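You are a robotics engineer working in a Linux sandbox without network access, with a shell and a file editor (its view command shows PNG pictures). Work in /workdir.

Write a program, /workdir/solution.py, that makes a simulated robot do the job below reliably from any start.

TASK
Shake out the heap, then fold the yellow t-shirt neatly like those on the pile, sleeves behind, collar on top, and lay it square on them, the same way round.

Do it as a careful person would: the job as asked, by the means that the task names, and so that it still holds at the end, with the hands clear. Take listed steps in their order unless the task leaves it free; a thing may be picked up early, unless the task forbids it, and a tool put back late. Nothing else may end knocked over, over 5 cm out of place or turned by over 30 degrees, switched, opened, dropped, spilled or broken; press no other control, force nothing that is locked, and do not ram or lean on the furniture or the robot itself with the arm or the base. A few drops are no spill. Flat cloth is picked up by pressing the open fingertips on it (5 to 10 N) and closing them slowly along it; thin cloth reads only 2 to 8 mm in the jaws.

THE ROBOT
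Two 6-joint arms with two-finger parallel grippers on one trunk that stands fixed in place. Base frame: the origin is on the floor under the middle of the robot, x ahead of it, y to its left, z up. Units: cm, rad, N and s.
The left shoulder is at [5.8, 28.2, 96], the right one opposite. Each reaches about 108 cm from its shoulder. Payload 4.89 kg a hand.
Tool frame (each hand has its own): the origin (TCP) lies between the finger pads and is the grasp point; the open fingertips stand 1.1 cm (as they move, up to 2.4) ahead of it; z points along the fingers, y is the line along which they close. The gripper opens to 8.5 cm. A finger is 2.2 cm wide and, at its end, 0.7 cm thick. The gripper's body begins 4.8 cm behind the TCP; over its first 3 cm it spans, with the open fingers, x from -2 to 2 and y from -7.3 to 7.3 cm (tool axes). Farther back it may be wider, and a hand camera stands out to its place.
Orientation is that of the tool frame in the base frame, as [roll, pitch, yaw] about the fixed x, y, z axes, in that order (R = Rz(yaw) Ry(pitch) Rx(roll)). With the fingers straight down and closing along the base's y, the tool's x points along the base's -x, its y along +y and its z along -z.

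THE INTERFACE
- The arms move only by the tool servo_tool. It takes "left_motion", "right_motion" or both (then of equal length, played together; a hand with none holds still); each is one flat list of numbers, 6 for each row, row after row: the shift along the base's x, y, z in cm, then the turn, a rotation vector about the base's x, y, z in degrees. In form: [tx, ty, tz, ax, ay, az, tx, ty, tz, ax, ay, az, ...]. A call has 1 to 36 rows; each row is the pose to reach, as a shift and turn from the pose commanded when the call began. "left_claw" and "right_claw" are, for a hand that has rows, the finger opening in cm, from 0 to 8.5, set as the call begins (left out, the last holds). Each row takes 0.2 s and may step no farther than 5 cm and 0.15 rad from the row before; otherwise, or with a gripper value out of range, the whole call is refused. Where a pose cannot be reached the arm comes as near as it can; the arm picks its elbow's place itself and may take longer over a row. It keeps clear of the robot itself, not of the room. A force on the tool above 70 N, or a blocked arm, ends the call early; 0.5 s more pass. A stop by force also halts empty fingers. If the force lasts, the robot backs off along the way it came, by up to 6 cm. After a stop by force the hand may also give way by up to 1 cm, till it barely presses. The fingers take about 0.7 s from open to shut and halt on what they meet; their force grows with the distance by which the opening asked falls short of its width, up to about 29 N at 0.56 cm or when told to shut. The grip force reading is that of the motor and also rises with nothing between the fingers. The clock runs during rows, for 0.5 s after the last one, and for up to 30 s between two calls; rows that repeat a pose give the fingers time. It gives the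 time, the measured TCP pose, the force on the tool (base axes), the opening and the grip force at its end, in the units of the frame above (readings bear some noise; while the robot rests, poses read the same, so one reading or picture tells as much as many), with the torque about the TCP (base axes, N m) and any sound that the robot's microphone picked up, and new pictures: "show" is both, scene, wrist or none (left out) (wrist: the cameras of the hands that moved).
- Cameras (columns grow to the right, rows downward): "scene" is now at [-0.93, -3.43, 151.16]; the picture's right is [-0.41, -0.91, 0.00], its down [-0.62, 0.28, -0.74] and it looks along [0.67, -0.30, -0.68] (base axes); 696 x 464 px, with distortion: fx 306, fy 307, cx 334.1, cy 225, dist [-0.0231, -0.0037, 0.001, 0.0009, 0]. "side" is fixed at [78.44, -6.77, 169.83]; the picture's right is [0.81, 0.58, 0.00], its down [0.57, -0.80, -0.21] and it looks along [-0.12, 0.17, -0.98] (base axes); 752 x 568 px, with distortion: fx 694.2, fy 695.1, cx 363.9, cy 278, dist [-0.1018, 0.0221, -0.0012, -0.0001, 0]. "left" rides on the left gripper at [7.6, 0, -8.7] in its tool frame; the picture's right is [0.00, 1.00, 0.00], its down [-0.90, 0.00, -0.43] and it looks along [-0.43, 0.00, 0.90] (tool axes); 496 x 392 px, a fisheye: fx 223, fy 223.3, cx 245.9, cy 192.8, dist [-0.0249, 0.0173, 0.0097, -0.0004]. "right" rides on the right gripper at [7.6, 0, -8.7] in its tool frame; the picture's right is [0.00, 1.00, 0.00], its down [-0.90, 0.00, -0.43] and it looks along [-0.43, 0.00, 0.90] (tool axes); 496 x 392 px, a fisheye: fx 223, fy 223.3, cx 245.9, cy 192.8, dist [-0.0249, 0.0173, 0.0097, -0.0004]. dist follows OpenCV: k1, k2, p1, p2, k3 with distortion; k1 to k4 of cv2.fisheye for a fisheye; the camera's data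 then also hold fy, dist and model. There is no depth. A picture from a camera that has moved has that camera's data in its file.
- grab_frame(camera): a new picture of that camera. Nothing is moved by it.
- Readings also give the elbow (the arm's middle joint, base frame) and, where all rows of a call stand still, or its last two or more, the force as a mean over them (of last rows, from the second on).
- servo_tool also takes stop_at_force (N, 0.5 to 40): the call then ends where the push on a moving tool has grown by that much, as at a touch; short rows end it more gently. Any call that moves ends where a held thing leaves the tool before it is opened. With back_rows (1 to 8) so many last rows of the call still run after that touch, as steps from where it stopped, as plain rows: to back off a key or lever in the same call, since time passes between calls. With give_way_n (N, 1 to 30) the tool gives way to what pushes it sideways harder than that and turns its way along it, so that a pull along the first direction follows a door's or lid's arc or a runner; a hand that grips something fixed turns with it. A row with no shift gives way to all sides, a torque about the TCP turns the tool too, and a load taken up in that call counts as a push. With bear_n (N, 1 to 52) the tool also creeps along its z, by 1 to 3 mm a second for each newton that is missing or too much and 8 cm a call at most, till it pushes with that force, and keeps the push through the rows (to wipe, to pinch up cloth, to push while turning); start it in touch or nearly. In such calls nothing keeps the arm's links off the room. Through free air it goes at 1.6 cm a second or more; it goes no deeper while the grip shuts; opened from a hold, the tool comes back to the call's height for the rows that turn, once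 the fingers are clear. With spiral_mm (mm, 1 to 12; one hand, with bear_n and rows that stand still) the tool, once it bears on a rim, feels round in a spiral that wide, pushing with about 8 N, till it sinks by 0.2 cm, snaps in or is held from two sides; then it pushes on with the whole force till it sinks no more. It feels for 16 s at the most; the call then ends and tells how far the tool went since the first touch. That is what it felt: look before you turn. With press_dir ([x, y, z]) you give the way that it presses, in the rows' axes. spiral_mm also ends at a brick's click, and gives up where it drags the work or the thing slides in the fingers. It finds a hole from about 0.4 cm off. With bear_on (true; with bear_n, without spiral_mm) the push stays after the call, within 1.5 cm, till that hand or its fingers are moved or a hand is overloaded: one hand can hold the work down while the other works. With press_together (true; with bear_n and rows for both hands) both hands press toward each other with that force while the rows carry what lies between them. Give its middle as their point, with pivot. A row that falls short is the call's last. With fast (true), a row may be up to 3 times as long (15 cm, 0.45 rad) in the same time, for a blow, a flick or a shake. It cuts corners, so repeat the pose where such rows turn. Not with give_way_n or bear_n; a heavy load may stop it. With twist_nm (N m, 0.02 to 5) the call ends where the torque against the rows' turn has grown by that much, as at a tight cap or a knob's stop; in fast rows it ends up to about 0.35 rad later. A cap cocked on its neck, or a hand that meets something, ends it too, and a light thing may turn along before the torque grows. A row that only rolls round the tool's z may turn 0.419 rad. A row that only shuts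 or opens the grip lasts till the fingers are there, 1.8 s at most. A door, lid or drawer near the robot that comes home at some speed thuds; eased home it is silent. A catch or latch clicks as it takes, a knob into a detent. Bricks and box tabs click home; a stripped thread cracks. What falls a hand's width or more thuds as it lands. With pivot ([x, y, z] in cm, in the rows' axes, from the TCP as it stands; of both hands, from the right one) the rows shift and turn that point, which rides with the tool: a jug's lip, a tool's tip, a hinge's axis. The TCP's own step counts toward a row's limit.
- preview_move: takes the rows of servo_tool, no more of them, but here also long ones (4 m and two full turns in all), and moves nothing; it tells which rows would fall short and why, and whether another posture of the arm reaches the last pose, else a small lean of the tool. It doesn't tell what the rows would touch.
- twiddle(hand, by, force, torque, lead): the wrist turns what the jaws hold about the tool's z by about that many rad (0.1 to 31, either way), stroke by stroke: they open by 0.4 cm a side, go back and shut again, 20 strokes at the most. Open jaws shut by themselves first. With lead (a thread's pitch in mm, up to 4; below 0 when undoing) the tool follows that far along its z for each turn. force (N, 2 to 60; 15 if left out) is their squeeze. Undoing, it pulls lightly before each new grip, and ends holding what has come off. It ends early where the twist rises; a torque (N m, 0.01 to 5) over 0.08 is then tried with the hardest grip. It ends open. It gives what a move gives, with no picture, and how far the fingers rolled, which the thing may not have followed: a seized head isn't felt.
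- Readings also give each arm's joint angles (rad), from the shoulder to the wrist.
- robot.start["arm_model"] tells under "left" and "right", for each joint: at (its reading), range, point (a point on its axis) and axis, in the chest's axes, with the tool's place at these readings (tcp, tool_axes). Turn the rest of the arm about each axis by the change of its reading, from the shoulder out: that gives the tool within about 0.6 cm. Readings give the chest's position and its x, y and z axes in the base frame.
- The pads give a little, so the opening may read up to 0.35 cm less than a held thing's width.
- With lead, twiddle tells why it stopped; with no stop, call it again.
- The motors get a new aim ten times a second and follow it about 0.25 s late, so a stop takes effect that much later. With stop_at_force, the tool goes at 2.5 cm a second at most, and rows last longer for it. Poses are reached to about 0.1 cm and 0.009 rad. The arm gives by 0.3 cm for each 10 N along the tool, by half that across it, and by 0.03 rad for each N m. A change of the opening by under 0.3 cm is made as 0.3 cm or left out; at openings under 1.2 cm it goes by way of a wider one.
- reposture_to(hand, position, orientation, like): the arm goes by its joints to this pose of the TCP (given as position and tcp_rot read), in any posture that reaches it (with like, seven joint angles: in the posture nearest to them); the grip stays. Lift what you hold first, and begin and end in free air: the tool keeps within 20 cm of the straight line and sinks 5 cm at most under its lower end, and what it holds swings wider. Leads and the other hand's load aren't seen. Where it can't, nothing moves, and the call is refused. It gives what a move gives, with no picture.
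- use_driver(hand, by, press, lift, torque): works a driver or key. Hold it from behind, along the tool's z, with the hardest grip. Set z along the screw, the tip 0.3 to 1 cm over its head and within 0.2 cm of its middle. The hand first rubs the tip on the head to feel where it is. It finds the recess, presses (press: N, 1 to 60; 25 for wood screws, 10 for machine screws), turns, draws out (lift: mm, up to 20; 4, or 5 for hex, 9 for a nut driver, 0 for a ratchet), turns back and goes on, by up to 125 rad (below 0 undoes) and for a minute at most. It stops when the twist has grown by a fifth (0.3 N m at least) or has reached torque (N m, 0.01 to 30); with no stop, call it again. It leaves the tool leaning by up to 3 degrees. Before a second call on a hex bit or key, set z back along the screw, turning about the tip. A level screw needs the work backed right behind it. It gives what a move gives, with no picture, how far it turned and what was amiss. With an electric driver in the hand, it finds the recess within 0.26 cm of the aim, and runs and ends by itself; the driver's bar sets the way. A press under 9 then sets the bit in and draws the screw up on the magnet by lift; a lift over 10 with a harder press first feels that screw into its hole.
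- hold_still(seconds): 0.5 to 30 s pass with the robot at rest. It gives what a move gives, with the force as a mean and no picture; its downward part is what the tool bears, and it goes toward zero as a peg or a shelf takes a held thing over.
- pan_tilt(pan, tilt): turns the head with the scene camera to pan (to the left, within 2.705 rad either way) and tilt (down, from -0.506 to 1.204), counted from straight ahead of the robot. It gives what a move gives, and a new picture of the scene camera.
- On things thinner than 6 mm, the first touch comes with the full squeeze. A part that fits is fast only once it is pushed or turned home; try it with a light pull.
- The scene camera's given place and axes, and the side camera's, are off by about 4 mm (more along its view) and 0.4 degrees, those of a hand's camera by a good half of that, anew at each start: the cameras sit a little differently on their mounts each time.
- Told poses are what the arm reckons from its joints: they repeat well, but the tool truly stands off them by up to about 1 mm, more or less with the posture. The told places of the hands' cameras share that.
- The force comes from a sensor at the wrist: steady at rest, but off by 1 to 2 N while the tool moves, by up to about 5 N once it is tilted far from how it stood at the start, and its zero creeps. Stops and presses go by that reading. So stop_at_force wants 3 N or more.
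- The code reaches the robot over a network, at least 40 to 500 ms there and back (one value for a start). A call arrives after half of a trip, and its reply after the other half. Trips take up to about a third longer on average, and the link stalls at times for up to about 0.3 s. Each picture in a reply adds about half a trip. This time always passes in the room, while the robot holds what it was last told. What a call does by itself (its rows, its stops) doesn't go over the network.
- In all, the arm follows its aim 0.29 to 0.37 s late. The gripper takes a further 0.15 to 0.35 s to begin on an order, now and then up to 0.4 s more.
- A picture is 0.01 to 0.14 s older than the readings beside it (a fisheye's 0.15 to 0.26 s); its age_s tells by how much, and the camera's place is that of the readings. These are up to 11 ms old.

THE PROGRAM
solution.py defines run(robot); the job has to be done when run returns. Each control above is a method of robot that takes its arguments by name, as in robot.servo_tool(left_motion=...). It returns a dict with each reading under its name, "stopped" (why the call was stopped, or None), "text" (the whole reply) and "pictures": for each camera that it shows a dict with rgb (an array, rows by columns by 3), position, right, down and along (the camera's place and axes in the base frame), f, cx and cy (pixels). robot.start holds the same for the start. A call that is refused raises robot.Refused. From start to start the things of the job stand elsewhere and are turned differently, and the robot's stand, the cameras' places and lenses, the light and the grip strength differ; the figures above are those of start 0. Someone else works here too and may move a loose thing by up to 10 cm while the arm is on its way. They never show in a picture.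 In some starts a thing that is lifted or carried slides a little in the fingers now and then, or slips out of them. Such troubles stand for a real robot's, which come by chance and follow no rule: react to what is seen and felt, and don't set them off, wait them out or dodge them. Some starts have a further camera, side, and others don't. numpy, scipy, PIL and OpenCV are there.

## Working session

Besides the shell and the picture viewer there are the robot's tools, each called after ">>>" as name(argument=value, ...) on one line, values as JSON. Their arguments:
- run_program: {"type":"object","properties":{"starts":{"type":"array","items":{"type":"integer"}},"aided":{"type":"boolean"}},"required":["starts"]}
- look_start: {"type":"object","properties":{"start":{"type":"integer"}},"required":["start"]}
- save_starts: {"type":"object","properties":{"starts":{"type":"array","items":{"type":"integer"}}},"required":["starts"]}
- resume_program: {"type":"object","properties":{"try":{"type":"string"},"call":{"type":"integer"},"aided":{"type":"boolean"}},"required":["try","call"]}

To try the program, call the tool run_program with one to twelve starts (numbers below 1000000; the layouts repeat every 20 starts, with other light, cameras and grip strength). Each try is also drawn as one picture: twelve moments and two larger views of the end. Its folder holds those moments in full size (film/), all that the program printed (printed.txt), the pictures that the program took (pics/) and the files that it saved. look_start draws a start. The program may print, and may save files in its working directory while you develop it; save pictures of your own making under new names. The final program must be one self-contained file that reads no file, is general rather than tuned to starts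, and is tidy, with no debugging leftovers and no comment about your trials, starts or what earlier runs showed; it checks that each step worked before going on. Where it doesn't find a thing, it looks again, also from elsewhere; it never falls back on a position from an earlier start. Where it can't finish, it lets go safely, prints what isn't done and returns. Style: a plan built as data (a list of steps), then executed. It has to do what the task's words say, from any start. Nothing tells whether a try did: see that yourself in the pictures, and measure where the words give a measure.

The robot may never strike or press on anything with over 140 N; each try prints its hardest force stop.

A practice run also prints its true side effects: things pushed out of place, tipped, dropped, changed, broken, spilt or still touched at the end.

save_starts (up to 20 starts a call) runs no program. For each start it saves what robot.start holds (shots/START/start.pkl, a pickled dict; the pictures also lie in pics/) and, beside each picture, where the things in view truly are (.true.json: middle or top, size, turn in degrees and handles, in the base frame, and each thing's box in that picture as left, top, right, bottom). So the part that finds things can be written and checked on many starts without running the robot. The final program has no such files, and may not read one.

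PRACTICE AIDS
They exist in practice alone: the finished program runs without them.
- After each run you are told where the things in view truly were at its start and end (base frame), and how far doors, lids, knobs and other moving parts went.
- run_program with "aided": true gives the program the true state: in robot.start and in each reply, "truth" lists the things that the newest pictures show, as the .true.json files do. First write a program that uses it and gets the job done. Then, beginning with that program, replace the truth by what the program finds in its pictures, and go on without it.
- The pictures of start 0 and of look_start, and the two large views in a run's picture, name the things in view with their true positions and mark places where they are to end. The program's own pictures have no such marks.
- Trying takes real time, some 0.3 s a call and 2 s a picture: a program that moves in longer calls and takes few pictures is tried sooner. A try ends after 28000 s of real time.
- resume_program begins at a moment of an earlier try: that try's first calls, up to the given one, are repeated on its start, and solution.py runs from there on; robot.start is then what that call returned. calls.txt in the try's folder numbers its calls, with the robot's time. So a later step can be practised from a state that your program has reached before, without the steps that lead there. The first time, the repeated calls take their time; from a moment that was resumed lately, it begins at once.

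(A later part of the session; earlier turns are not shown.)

View /workdir/tmp/m.png

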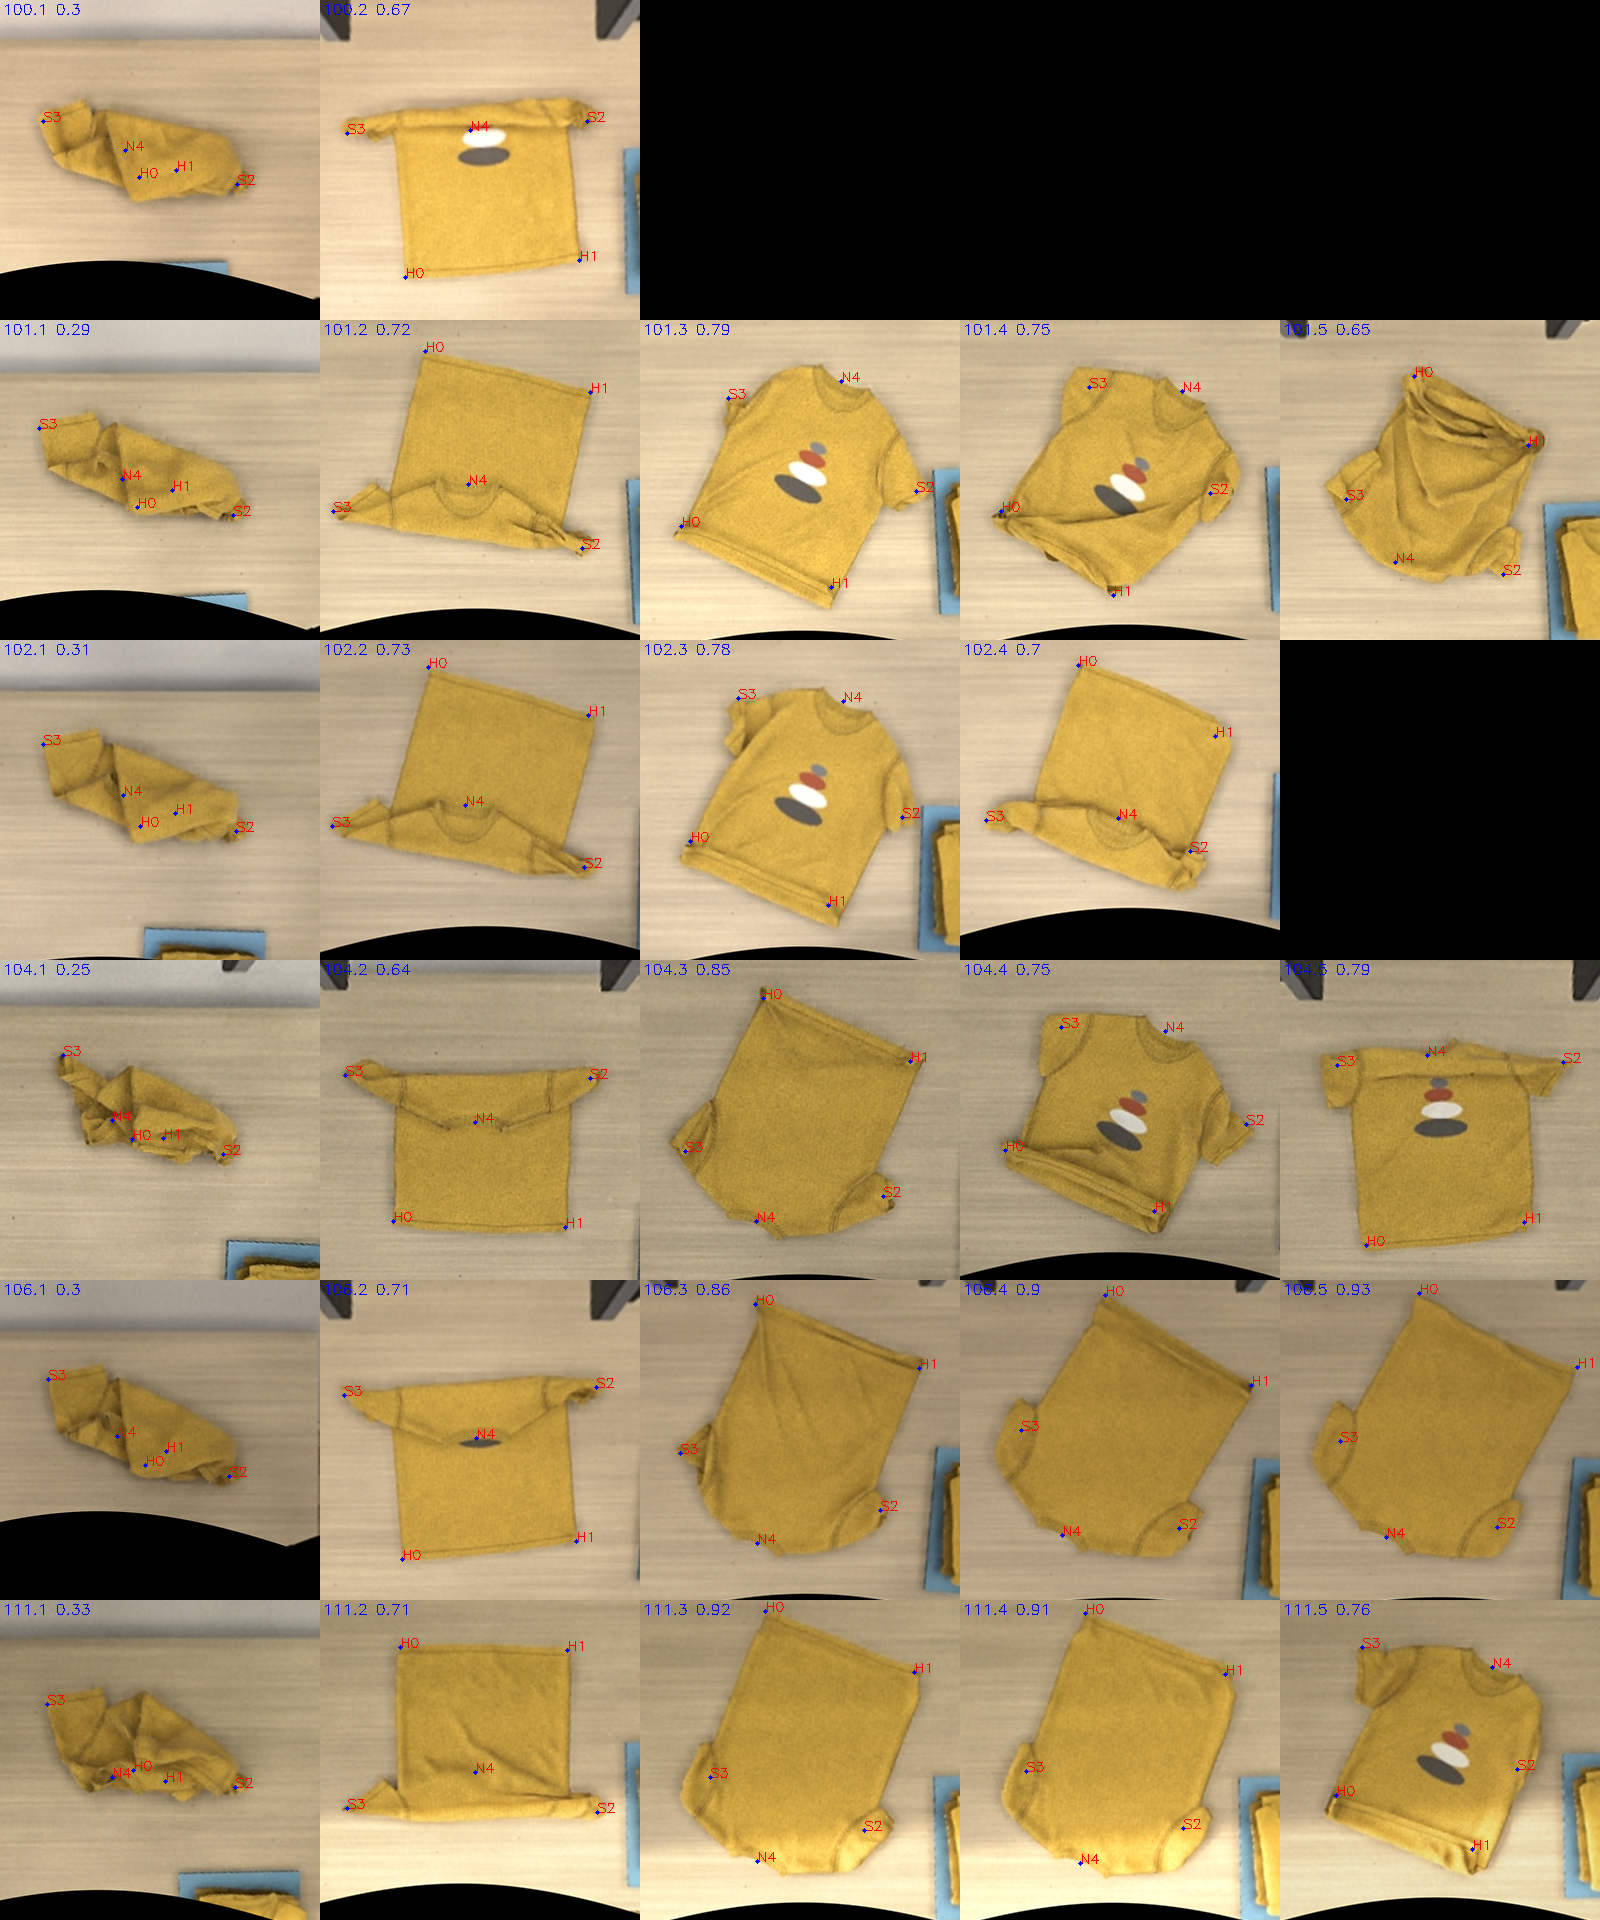

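View /workdir/tmp/m2.png

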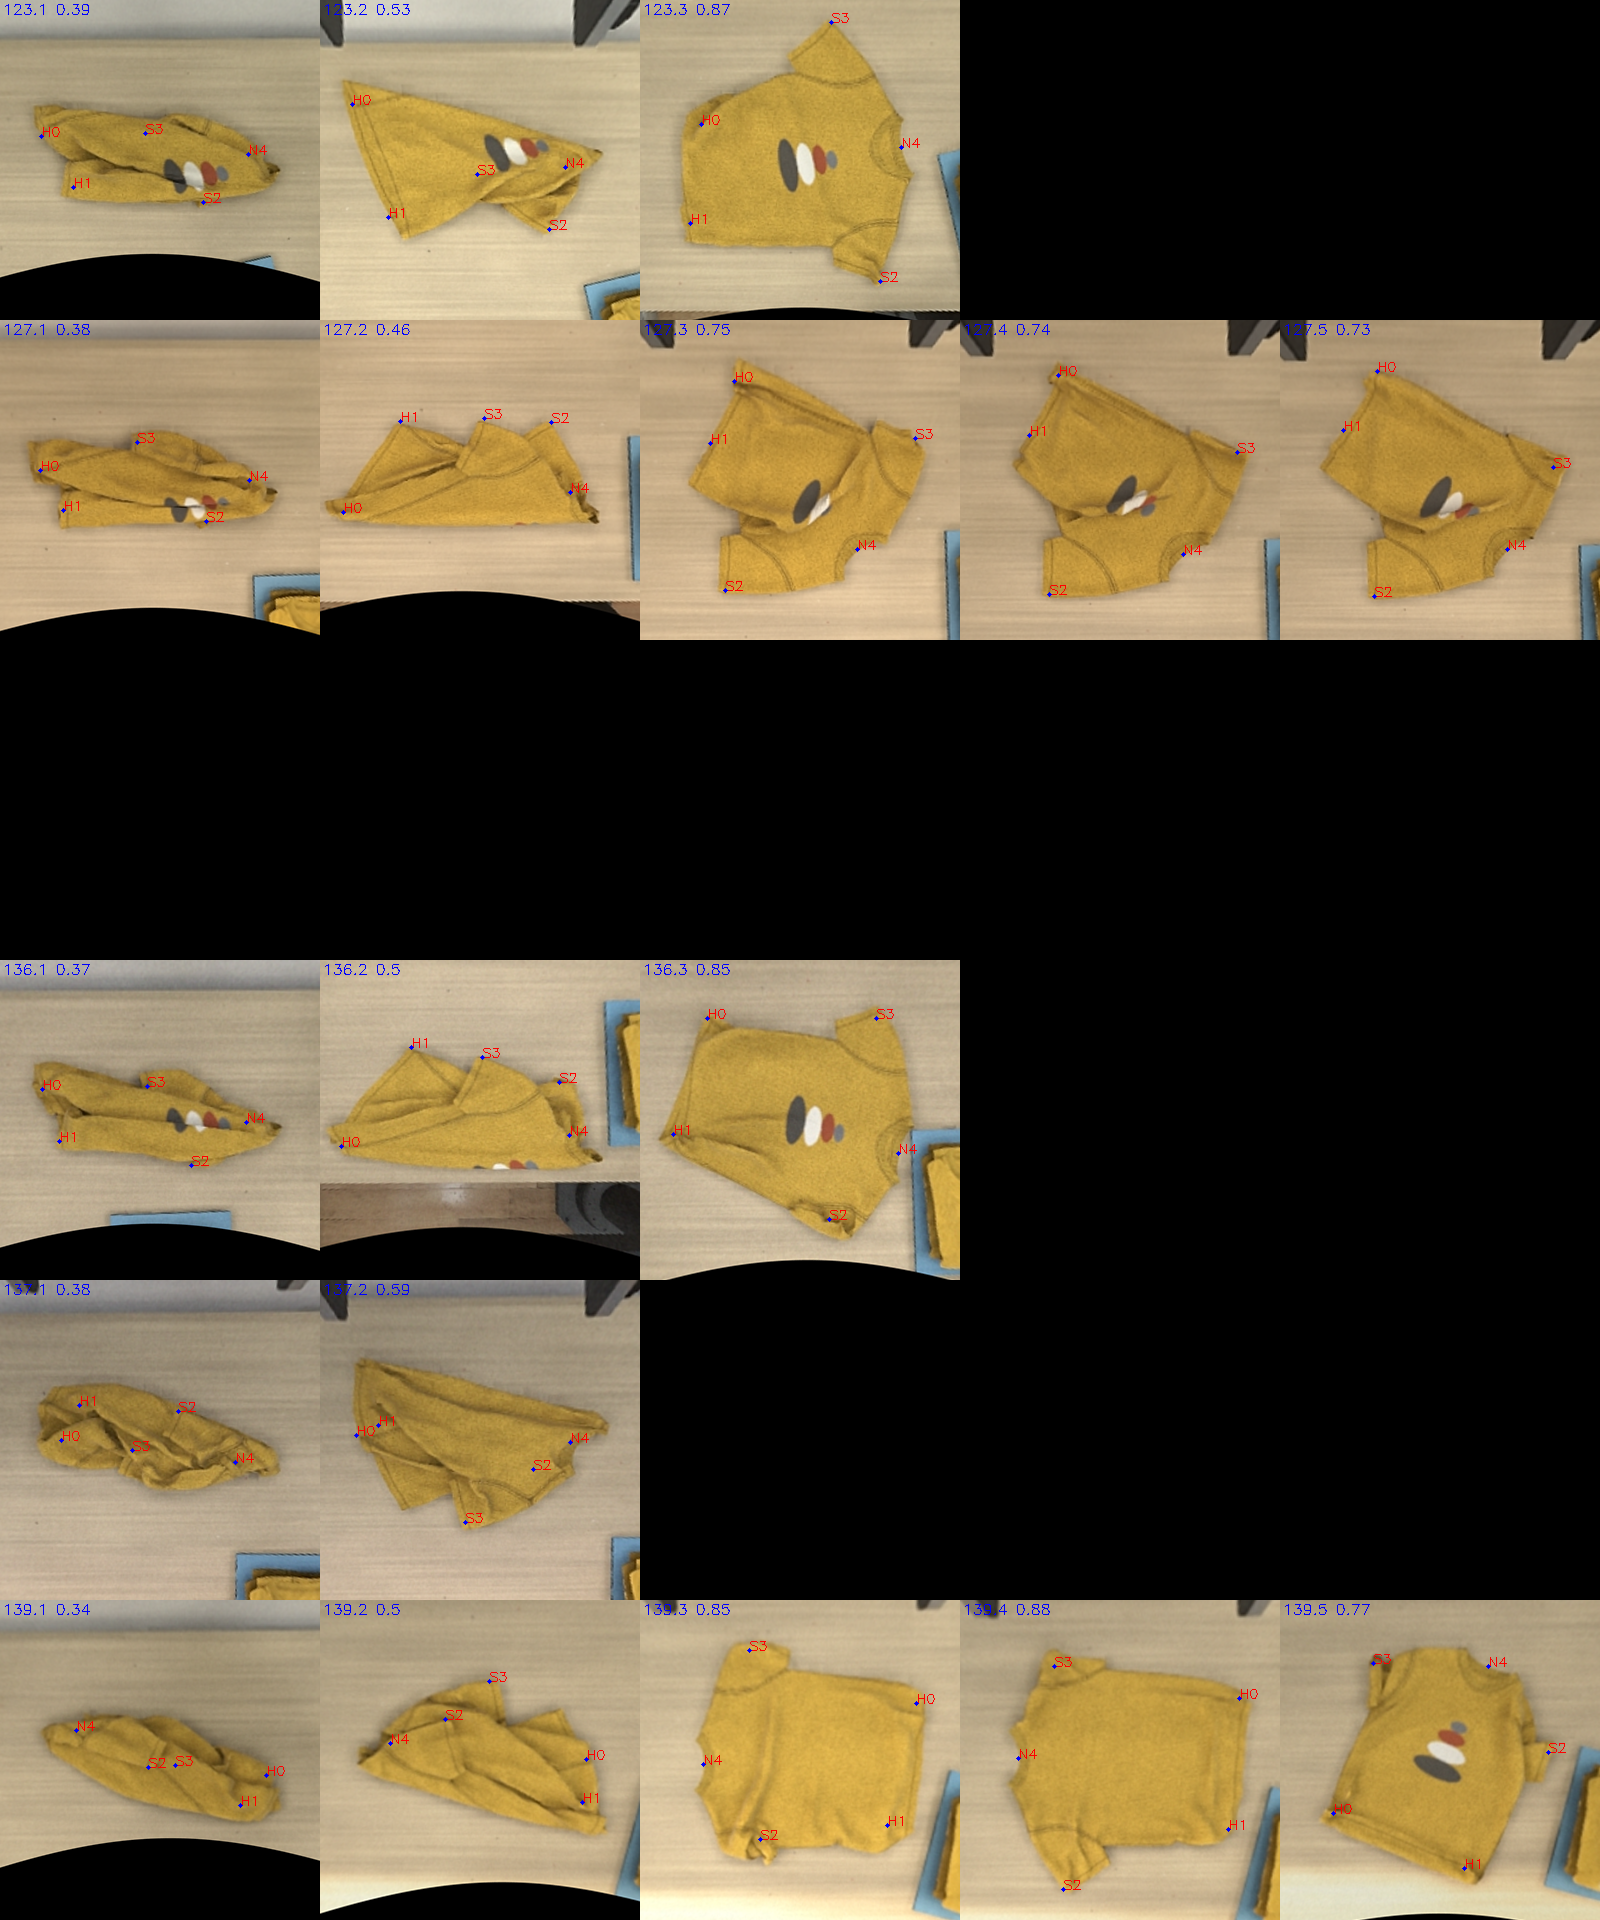

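```bash
cd /workdir; ls runs/002_start0 runs/003_start1; head -c 3000 runs/002_start0/printed.txt; echo; cat runs/002_start0/solution.py | head -50; python3 -c "
import pickle;d=pickle.load(open('shots/0/start.pkl','rb'));import pprint;pprint.pprint(d['arm_model'],width=200,compact=True); print([k for k in d]); print({k:v for k,v in d['pictures']['left'].items() if k!='rgb'})"
```

```text
runs/002_start0:
calls.txt
film
film.png
pics
printed.txt
solution.py

runs/003_start1:
calls.txt
film
film.png
pics
printed.txt
solution.py
/workdir/runs/002_start0 ['.link', 'solution.py', 'printed.txt', 'pics'] ['Refused', 'start']
[{'name': 'yellow t-shirt', 'centre': [81.3, -6.7, 77.5], 'corners': [[70.2, -9.1, 75.1], [76.8, -18.3, 74.1], [90.6, -7.0, 74.7], [87.0, 4.8, 74.3]], 'top_z': 87.1, 'own_corners': [[81.1, 1.3, 74.2], [83.7, -6.2, 74.2], [71.6, -9.3, 74.1], [87.9, 0.0, 74.3]], 'lies_open': 0.18, 'neck': [77.1, -16.4, 74.2]}, {'name': 'folded yellow t-shirt', 'centre': [48.5, 13.2, 77.9], 'size': [21.5, 24.4, 2.1], 'yaw': -88.0, 'tilt': 0, 'foot_top_z': [76.9, 78.9]}, {'name': 'folded yellow t-shirt', 'centre': [49.4, 13.7, 75.8], 'size': [21.5, 24.4, 2.1], 'yaw': -90.0, 'tilt': 0, 'foot_top_z': [74.6, 77.0]}, {'name': 'shirt board', 'centre': [49.0, 13.5, 74.4], 'size': [24.0, 29.0, 0.8], 'yaw': -89.0, 'tilt': 0, 'foot_top_z': [74.0, 74.8]}]
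wall 2.9 t 2.2 None [81.24, -6.7, 99.97] [0.4, 0.0, -0.2] 8.51 0.0
wall 34.8 t 11.4 None [81.29, -6.75, 79.04] [0.2, -0.2, 0.5] 8.51 0.3
wall 25.8 t 14.3 None [81.4, -6.7, 79.18] [0.2, 0.3, 3.5] 1.89 29.1
t: 14.3
left_position: [67.22, 27.5, 106.65]
left_tcp_rot: [-3.141, 0.0, 3.142]
left_ft_force: [0.0, -0.4, -0.3]
left_mean force: [-0.13, -0.08, -0.16]
left_ft_torque: [0.05, -0.02, 0.0]
left_width: 8.51
left_grasp_force: 0.1
left_joint angles: [0.017, 0.304, 0.0, 1.414, 1.717, 1.571, 0.017]
left_elbow: [18.7, 41.09, 136.59]
right_position: [81.4, -6.7, 79.18]
right_tcp_rot: [3.142, 0.0, -3.142]
right_ft_force: [0.2, 0.3, 3.5]
right_mean force: [0.27, -0.18, 2.15]
right_ft_torque: [-0.05, 0.03, -0.02]
right_width: 1.89
right_grasp_force: 29.1
right_joint angles: [0.276, 1.011, 0.0, 0.958, 1.969, 1.571, 0.276]
right_elbow: [40.48, -31.5, 118.6]
right joints allow a turn about the tool's z of: [2.793, -3.316]
chest position: [-0.02, -0.01, 96.0]
chest axes: [[1.0, 0.0, 0.0001], [0.0, 1.0, 0.0], [-0.0001, 0.0, 1.0]]
head pan, tilt: [-0.421, 0.745]
wall 21.9 t 16.8 None [81.22, -6.72, 109.93] [0.2, 0.2, -0.6] 1.85 27.3
wall 27.0 t 19.3 None [77.97, -4.98, 139.94] [0.4, 1.4, -1.6] 1.85 27.2
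[{'name': 'yellow t-shirt', 'centre': [82.1, -4.4, 134.5], 'corners': [[74.0, -7.1, 136.1], [84.4, -12.7, 128.2], [89.8, 1.2, 121.5], [79.1, 2.9, 132.3]], 'top_z': 146.0, 'own_corners': [[88.1, -0.8, 129.4], [84.9, -3.8, 136.5], [82.7, -6.2, 124.4], [89.0, -0.6, 121.4]], 'lies_open': 0.12, 'neck': [84.7, -11.0, 127.9]}, {'name': 'folded yellow t-shirt', 'centre': [48.5, 13.2, 77.9], 'size': [21.5, 24.4, 2.1], 'yaw': -88.0, 'tilt': 0, 'foot_top_z': [76.9, 78.9]}, {'name': 'folded yellow t-shirt', 'centre': [49.4, 13.7, 75.8], 'size': [21.5, 24.4, 2.1], 'yaw': -90.0, 'tilt': 0, 'foot_top_z': [74.6, 77.0]}, {'name': 'shirt board', 'centre': [49.0, 13.5, 74.4], 'size': [24.0, 29.0, 0.8], 'yaw': -89.0, 'tilt': 0, 'foot_top_z': [74.0, 74.8]}]
hold 31.01738929748535 t: 22.1
left_position: [67.23, 27.5, 106.64]
left_tcp_rot: [-3.141, 0.0, 3.142]
left_ft_force: [0.1, -0.2, 0.0]
left_mean force: [0.29, -0.38, -0.29]
left_ft_torque: [0.01, 0.02, 0.0]
left_width:
import numpy as np, time, os, sys
from scipy.spatial.transform import Rotation as Rot
def run(robot):
    print(os.getcwd(), os.listdir('.'), [m for m in dir(robot) if not m.startswith('_')])
    st={'r':robot.start}
    def pose(h):
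        r=st['r']; return np.array(r[h+'_position']), Rot.from_euler('xyz',r[h+'_tcp_rot'])
    def go(h,p,R=None,step=4.5,**kw):
        p0,R0=pose(h); d=np.array(p)-p0; rv=(R*R0.inv()).as_rotvec() if R is not None else np.zeros(3)
        n=int(max(1,np.ceil(np.linalg.norm(d)/step),np.ceil(np.linalg.norm(rv)/0.14)))
        rows=[]
        for i in range(1,n+1): rows+=list(d*i/n)+list(np.degrees(rv)*i/n)
        t=time.time()
        r=robot.servo_tool(**{h+'_motion':[float(v) for v in rows]},**kw); st['r']=r
        print('wall',round(time.time()-t,1),'t',r['t'],r['stopped'],r[h+'_position'],r[h+'_ft_force'],r[h+'_width'],r[h+'_grasp_force'])
        return r
    T=[t for t in robot.start['truth'] if t['name']=='yellow t-shirt'][0] if isinstance(robot.start['truth'],list) else None
    print(robot.start['truth'])
    c=T['centre']
    go('right',[c[0],c[1],100])
    go('right',[c[0],c[1],79],stop_at_force=6)
    r=go('right',pose('right')[0],right_claw=0,show='wrist')
    print(r['text'])
    go('right',[c[0],c[1],110],show='scene')
    R=Rot.from_euler('y',-60,degrees=True)*pose('right')[1]
    r=go('right',[78,-5,140],R,show='both')
    print(r['truth'])
    t=time.time(); r=robot.hold_still(seconds=2); print('hold',time.time()-t, r['text'])
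    t=time.time(); r=robot.pan_tilt(pan=0,tilt=0.5); print('pt',time.time()-t,r['t'])
    t=time.time(); r=robot.grab_frame(camera='side'); print('grab',time.time()-t,r.keys())
{'left': {'at': [0.01745, 0.30334, 0.0, 1.41389, 1.71758, 1.57045, 0.01763],
          'axis': [[0.0, 0.0, -1.0], [0.0174, 0.9998, 0.0], [0.0, 0.0, 0.0], [0.0174, 0.9998, 0.0], [-0.0174, -0.9998, 0.0], [0.9998, -0.0174, 0.0003], [-0.0003, 0.0003, 1.0]],
          'point': [[6.0, 42.0, 0.0], [5.76, 28.2, 0.0], [5.76, 28.2, 0.0], [18.68, 41.08, 40.56], [57.46, 40.4, 34.84], [57.23, 27.71, 34.84], [67.24, 27.53, 24.84]],
          'range': [[-2.96706, 2.96706], [-1.65806, 1.95477], [0.0, 0.0], [0.03491, 2.86234], [-1.15192, 4.76475], [-2.96706, 2.96706], [-3.05433, 3.05433]],
          'slides': [False, False, False, False, False, False, False],
          'tcp': [67.24, 27.53, 10.64],
          'tool_axes': [[-1.0, -0.0002, -0.0003], [-0.0002, 1.0, -0.0003], [0.0003, -0.0003, -1.0]]},
 'right': {'at': [-0.0267, 0.30823, 0.0, 1.56032, 1.8689, 1.57115, -0.0274],
           'axis': [[0.0, 0.0, 1.0], [0.0267, 0.9996, 0.0], [0.0, 0.0, 0.0], [0.0267, 0.9996, 0.0], [-0.0267, -0.9996, 0.0], [-0.9996, 0.0267, -0.0004], [0.0004, -0.0003, -1.0]],
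           'point': [[6.0, -42.0, 0.0], [6.37, -28.21, 0.0], [6.37, -28.21, 0.0], [18.91, -41.64, 40.5], [56.37, -42.64, 29.0], [56.71, -29.95, 29.0], [66.71, -30.22, 19.0]],
           'range': [[-2.96706, 2.96706], [-1.65806, 1.95477], [0.0, 0.0], [0.03491, 2.86234], [-1.15192, 4.76475], [-2.96706, 2.96706], [-3.05433, 3.05433]],
           'slides': [False, False, False, False, False, False, False],
           'tcp': [66.71, -30.22, 4.79],
           'tool_axes': [[-1.0, -0.0007, -0.0004], [-0.0007, 1.0, -0.0003], [0.0004, -0.0003, -1.0]]}}
['stopped', 'text', 't', 'left_position', 'left_tcp_rot', 'left_ft_force', 'left_ft_torque', 'left_width', 'left_grasp_force', 'left_joint angles', 'left_elbow', 'right_position', 'right_tcp_rot', 'right_ft_force', 'right_ft_torque', 'right_width', 'right_grasp_force', 'right_joint angles', 'right_elbow', 'chest position', 'chest axes', 'head pan, tilt', 'pictures', 'arm_model']
{'position': array([ 59.66,  27.6 , 115.42]), 'right': array([-0.0014,  1.    , -0.0012]), 'down': array([0.9023, 0.0017, 0.4311]), 'along': array([ 4.311e-01, -4.000e-04, -9.023e-01]), 'f': 223.0, 'cx': 245.9, 'cy': 192.8, 'fy': 223.3, 'dist': array([-0.0249,  0.0173,  0.0097, -0.0004]), 'model': 'fisheye', 'age_s': 0.192}
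```

```bash
cd /workdir; python3 - <<'E'
import pickle,cv2,numpy as np
out=[]
for k,h in ((0,'left'),(3,'right'),(7,'left'),(12,'right')):
    p=pickle.load(open(f'shots/{k}/start.pkl','rb'))['pictures'][h]; im=p['rgb'][:,:,::-1].copy()
    print(p['f'],p['cx'],p['cy'],im.shape)
    for u in np.arange(-1,1.01,.1):
        for v in np.arange(-.8,.81,.1):
            cv2.circle(im,(int(p['cx']+u*p['f']),int(p['cy']+v*p['fy'])),1,(0,0,255) if abs(u)>.01 and abs(v)>.01 else (255,0,0),-1)
    out.append(cv2.resize(im,(900,700)))
cv2.imwrite('tmp/m.png',np.vstack([np.hstack(out[:2]),np.hstack(out[2:])]))
for k in range(20):
    d=pickle.load(open(f'shots/{k}/start.pkl','rb')); print(k,[ (round(d['pictures'][h]['f']),d['pictures'][h]['rgb'].shape[:2]) for h in ('left','right','scene')],d['left_position'],d['right_position'],d['arm_model']['left']['point'][0],d['chest position'])
E
```

```text
223.0 245.9 192.8 (392, 496, 3)
223.0 245.9 192.8 (392, 496, 3)
223.0 245.9 192.8 (392, 496, 3)
223.0 245.9 192.8 (392, 496, 3)
0 [(223, (392, 496)), (223, (392, 496)), (306, (464, 696))] [67.23, 27.54, 106.63] [66.75, -30.19, 100.8] [6.0, 42.0, 0.0] [-0.01, -0.01, 96.0]
1 [(223, (392, 496)), (223, (392, 496)), (320, (464, 696))] [65.81, 31.6, 101.3] [69.28, -41.17, 106.87] [6.0, 42.0, 0.0] [-0.0, -0.01, 96.01]
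2 [(223, (392, 496)), (223, (392, 496)), (317, (464, 696))] [67.64, 27.3, 105.11] [62.43, -18.63, 106.04] [6.0, 42.0, 0.0] [-0.0, -0.01, 96.0]
3 [(223, (392, 496)), (223, (392, 496)), (342, (464, 696))] [54.05, 14.75, 107.31] [67.24, -33.17, 107.54] [6.0, 42.0, 0.0] [-0.01, -0.01, 96.0]
4 [(223, (392, 496)), (223, (392, 496)), (354, (464, 696))] [58.73, 21.34, 104.81] [52.3, -32.55, 106.65] [6.0, 42.0, 0.0] [-0.02, -0.01, 96.0]
5 [(223, (392, 496)), (223, (392, 496)), (323, (464, 696))] [56.39, 31.8, 106.21] [66.58, -25.3, 107.36] [6.0, 42.0, 0.0] [0.01, 0.0, 96.01]
6 [(223, (392, 496)), (223, (392, 496)), (366, (464, 696))] [58.54, 21.44, 111.04] [63.8, -31.69, 102.69] [6.0, 42.0, 0.0] [0.02, 0.01, 96.0]
7 [(223, (392, 496)), (223, (392, 496)), (367, (464, 696))] [63.79, 25.6, 105.23] [60.34, -38.88, 106.24] [6.0, 42.0, 0.0] [0.01, -0.0, 96.01]
8 [(223, (392, 496)), (223, (392, 496)), (372, (464, 696))] [62.67, 31.01, 108.19] [63.67, -19.44, 107.05] [6.0, 42.0, 0.0] [-0.01, -0.01, 96.02]
9 [(223, (392, 496)), (223, (392, 496)), (326, (464, 696))] [58.42, 32.3, 101.5] [71.33, -27.1, 101.08] [6.0, 42.0, 0.0] [-0.0, 0.0, 96.0]
10 [(223, (392, 496)), (223, (392, 496)), (312, (464, 696))] [64.98, 35.93, 105.96] [62.1, -15.53, 104.2] [6.0, 42.0, 0.0] [-0.01, 0.0, 95.98]
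11 [(223, (392, 496)), (223, (392, 496)), (360, (464, 696))] [68.84, 20.32, 102.12] [54.38, -23.91, 103.43] [6.0, 42.0, 0.0] [-0.01, -0.01, 96.0]
12 [(223, (392, 496)), (223, (392, 496)), (389, (464, 696))] [55.8, 5.32, 106.59] [53.12, -35.13, 109.58] [6.0, 42.0, 0.0] [-0.01, 0.01, 96.0]
13 [(223, (392, 496)), (223, (392, 496)), (294, (464, 696))] [37.79, 52.53, 108.7] [46.43, 9.35, 101.41] [6.0, 42.0, 0.0] [-0.01, 0.01, 95.98]
14 [(223, (392, 496)), (223, (392, 496)), (336, (464, 696))] [51.08, 23.07, 107.95] [59.25, -27.03, 109.77] [6.0, 42.0, 0.0] [0.02, 0.01, 96.0]
15 [(223, (392, 496)), (223, (392, 496)), (389, (464, 696))] [61.89, 40.46, 103.31] [57.58, -17.27, 105.37] [6.0, 42.0, 0.0] [0.01, -0.01, 96.0]
16 [(223, (392, 496)), (223, (392, 496)), (333, (464, 696))] [61.74, 40.52, 107.55] [53.77, -15.72, 105.35] [6.0, 42.0, 0.0] [-0.01, -0.0, 96.0]
17 [(223, (392, 496)), (223, (392, 496)), (302, (464, 696))] [58.68, 28.91, 106.09] [55.63, -21.15, 107.6] [6.0, 42.0, 0.0] [-0.0, 0.01, 96.01]
18 [(223, (392, 496)), (223, (392, 496)), (384, (464, 696))] [63.05, 44.54, 103.34] [53.93, -15.23, 108.75] [6.0, 42.0, 0.0] [-0.02, -0.02, 96.0]
19 [(223, (392, 496)), (223, (392, 496)), (339, (464, 696))] [54.69, 12.66, 111.21] [51.73, -32.76, 104.16] [6.0, 42.0, 0.0] [-0.01, 0.01, 96.0]
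```

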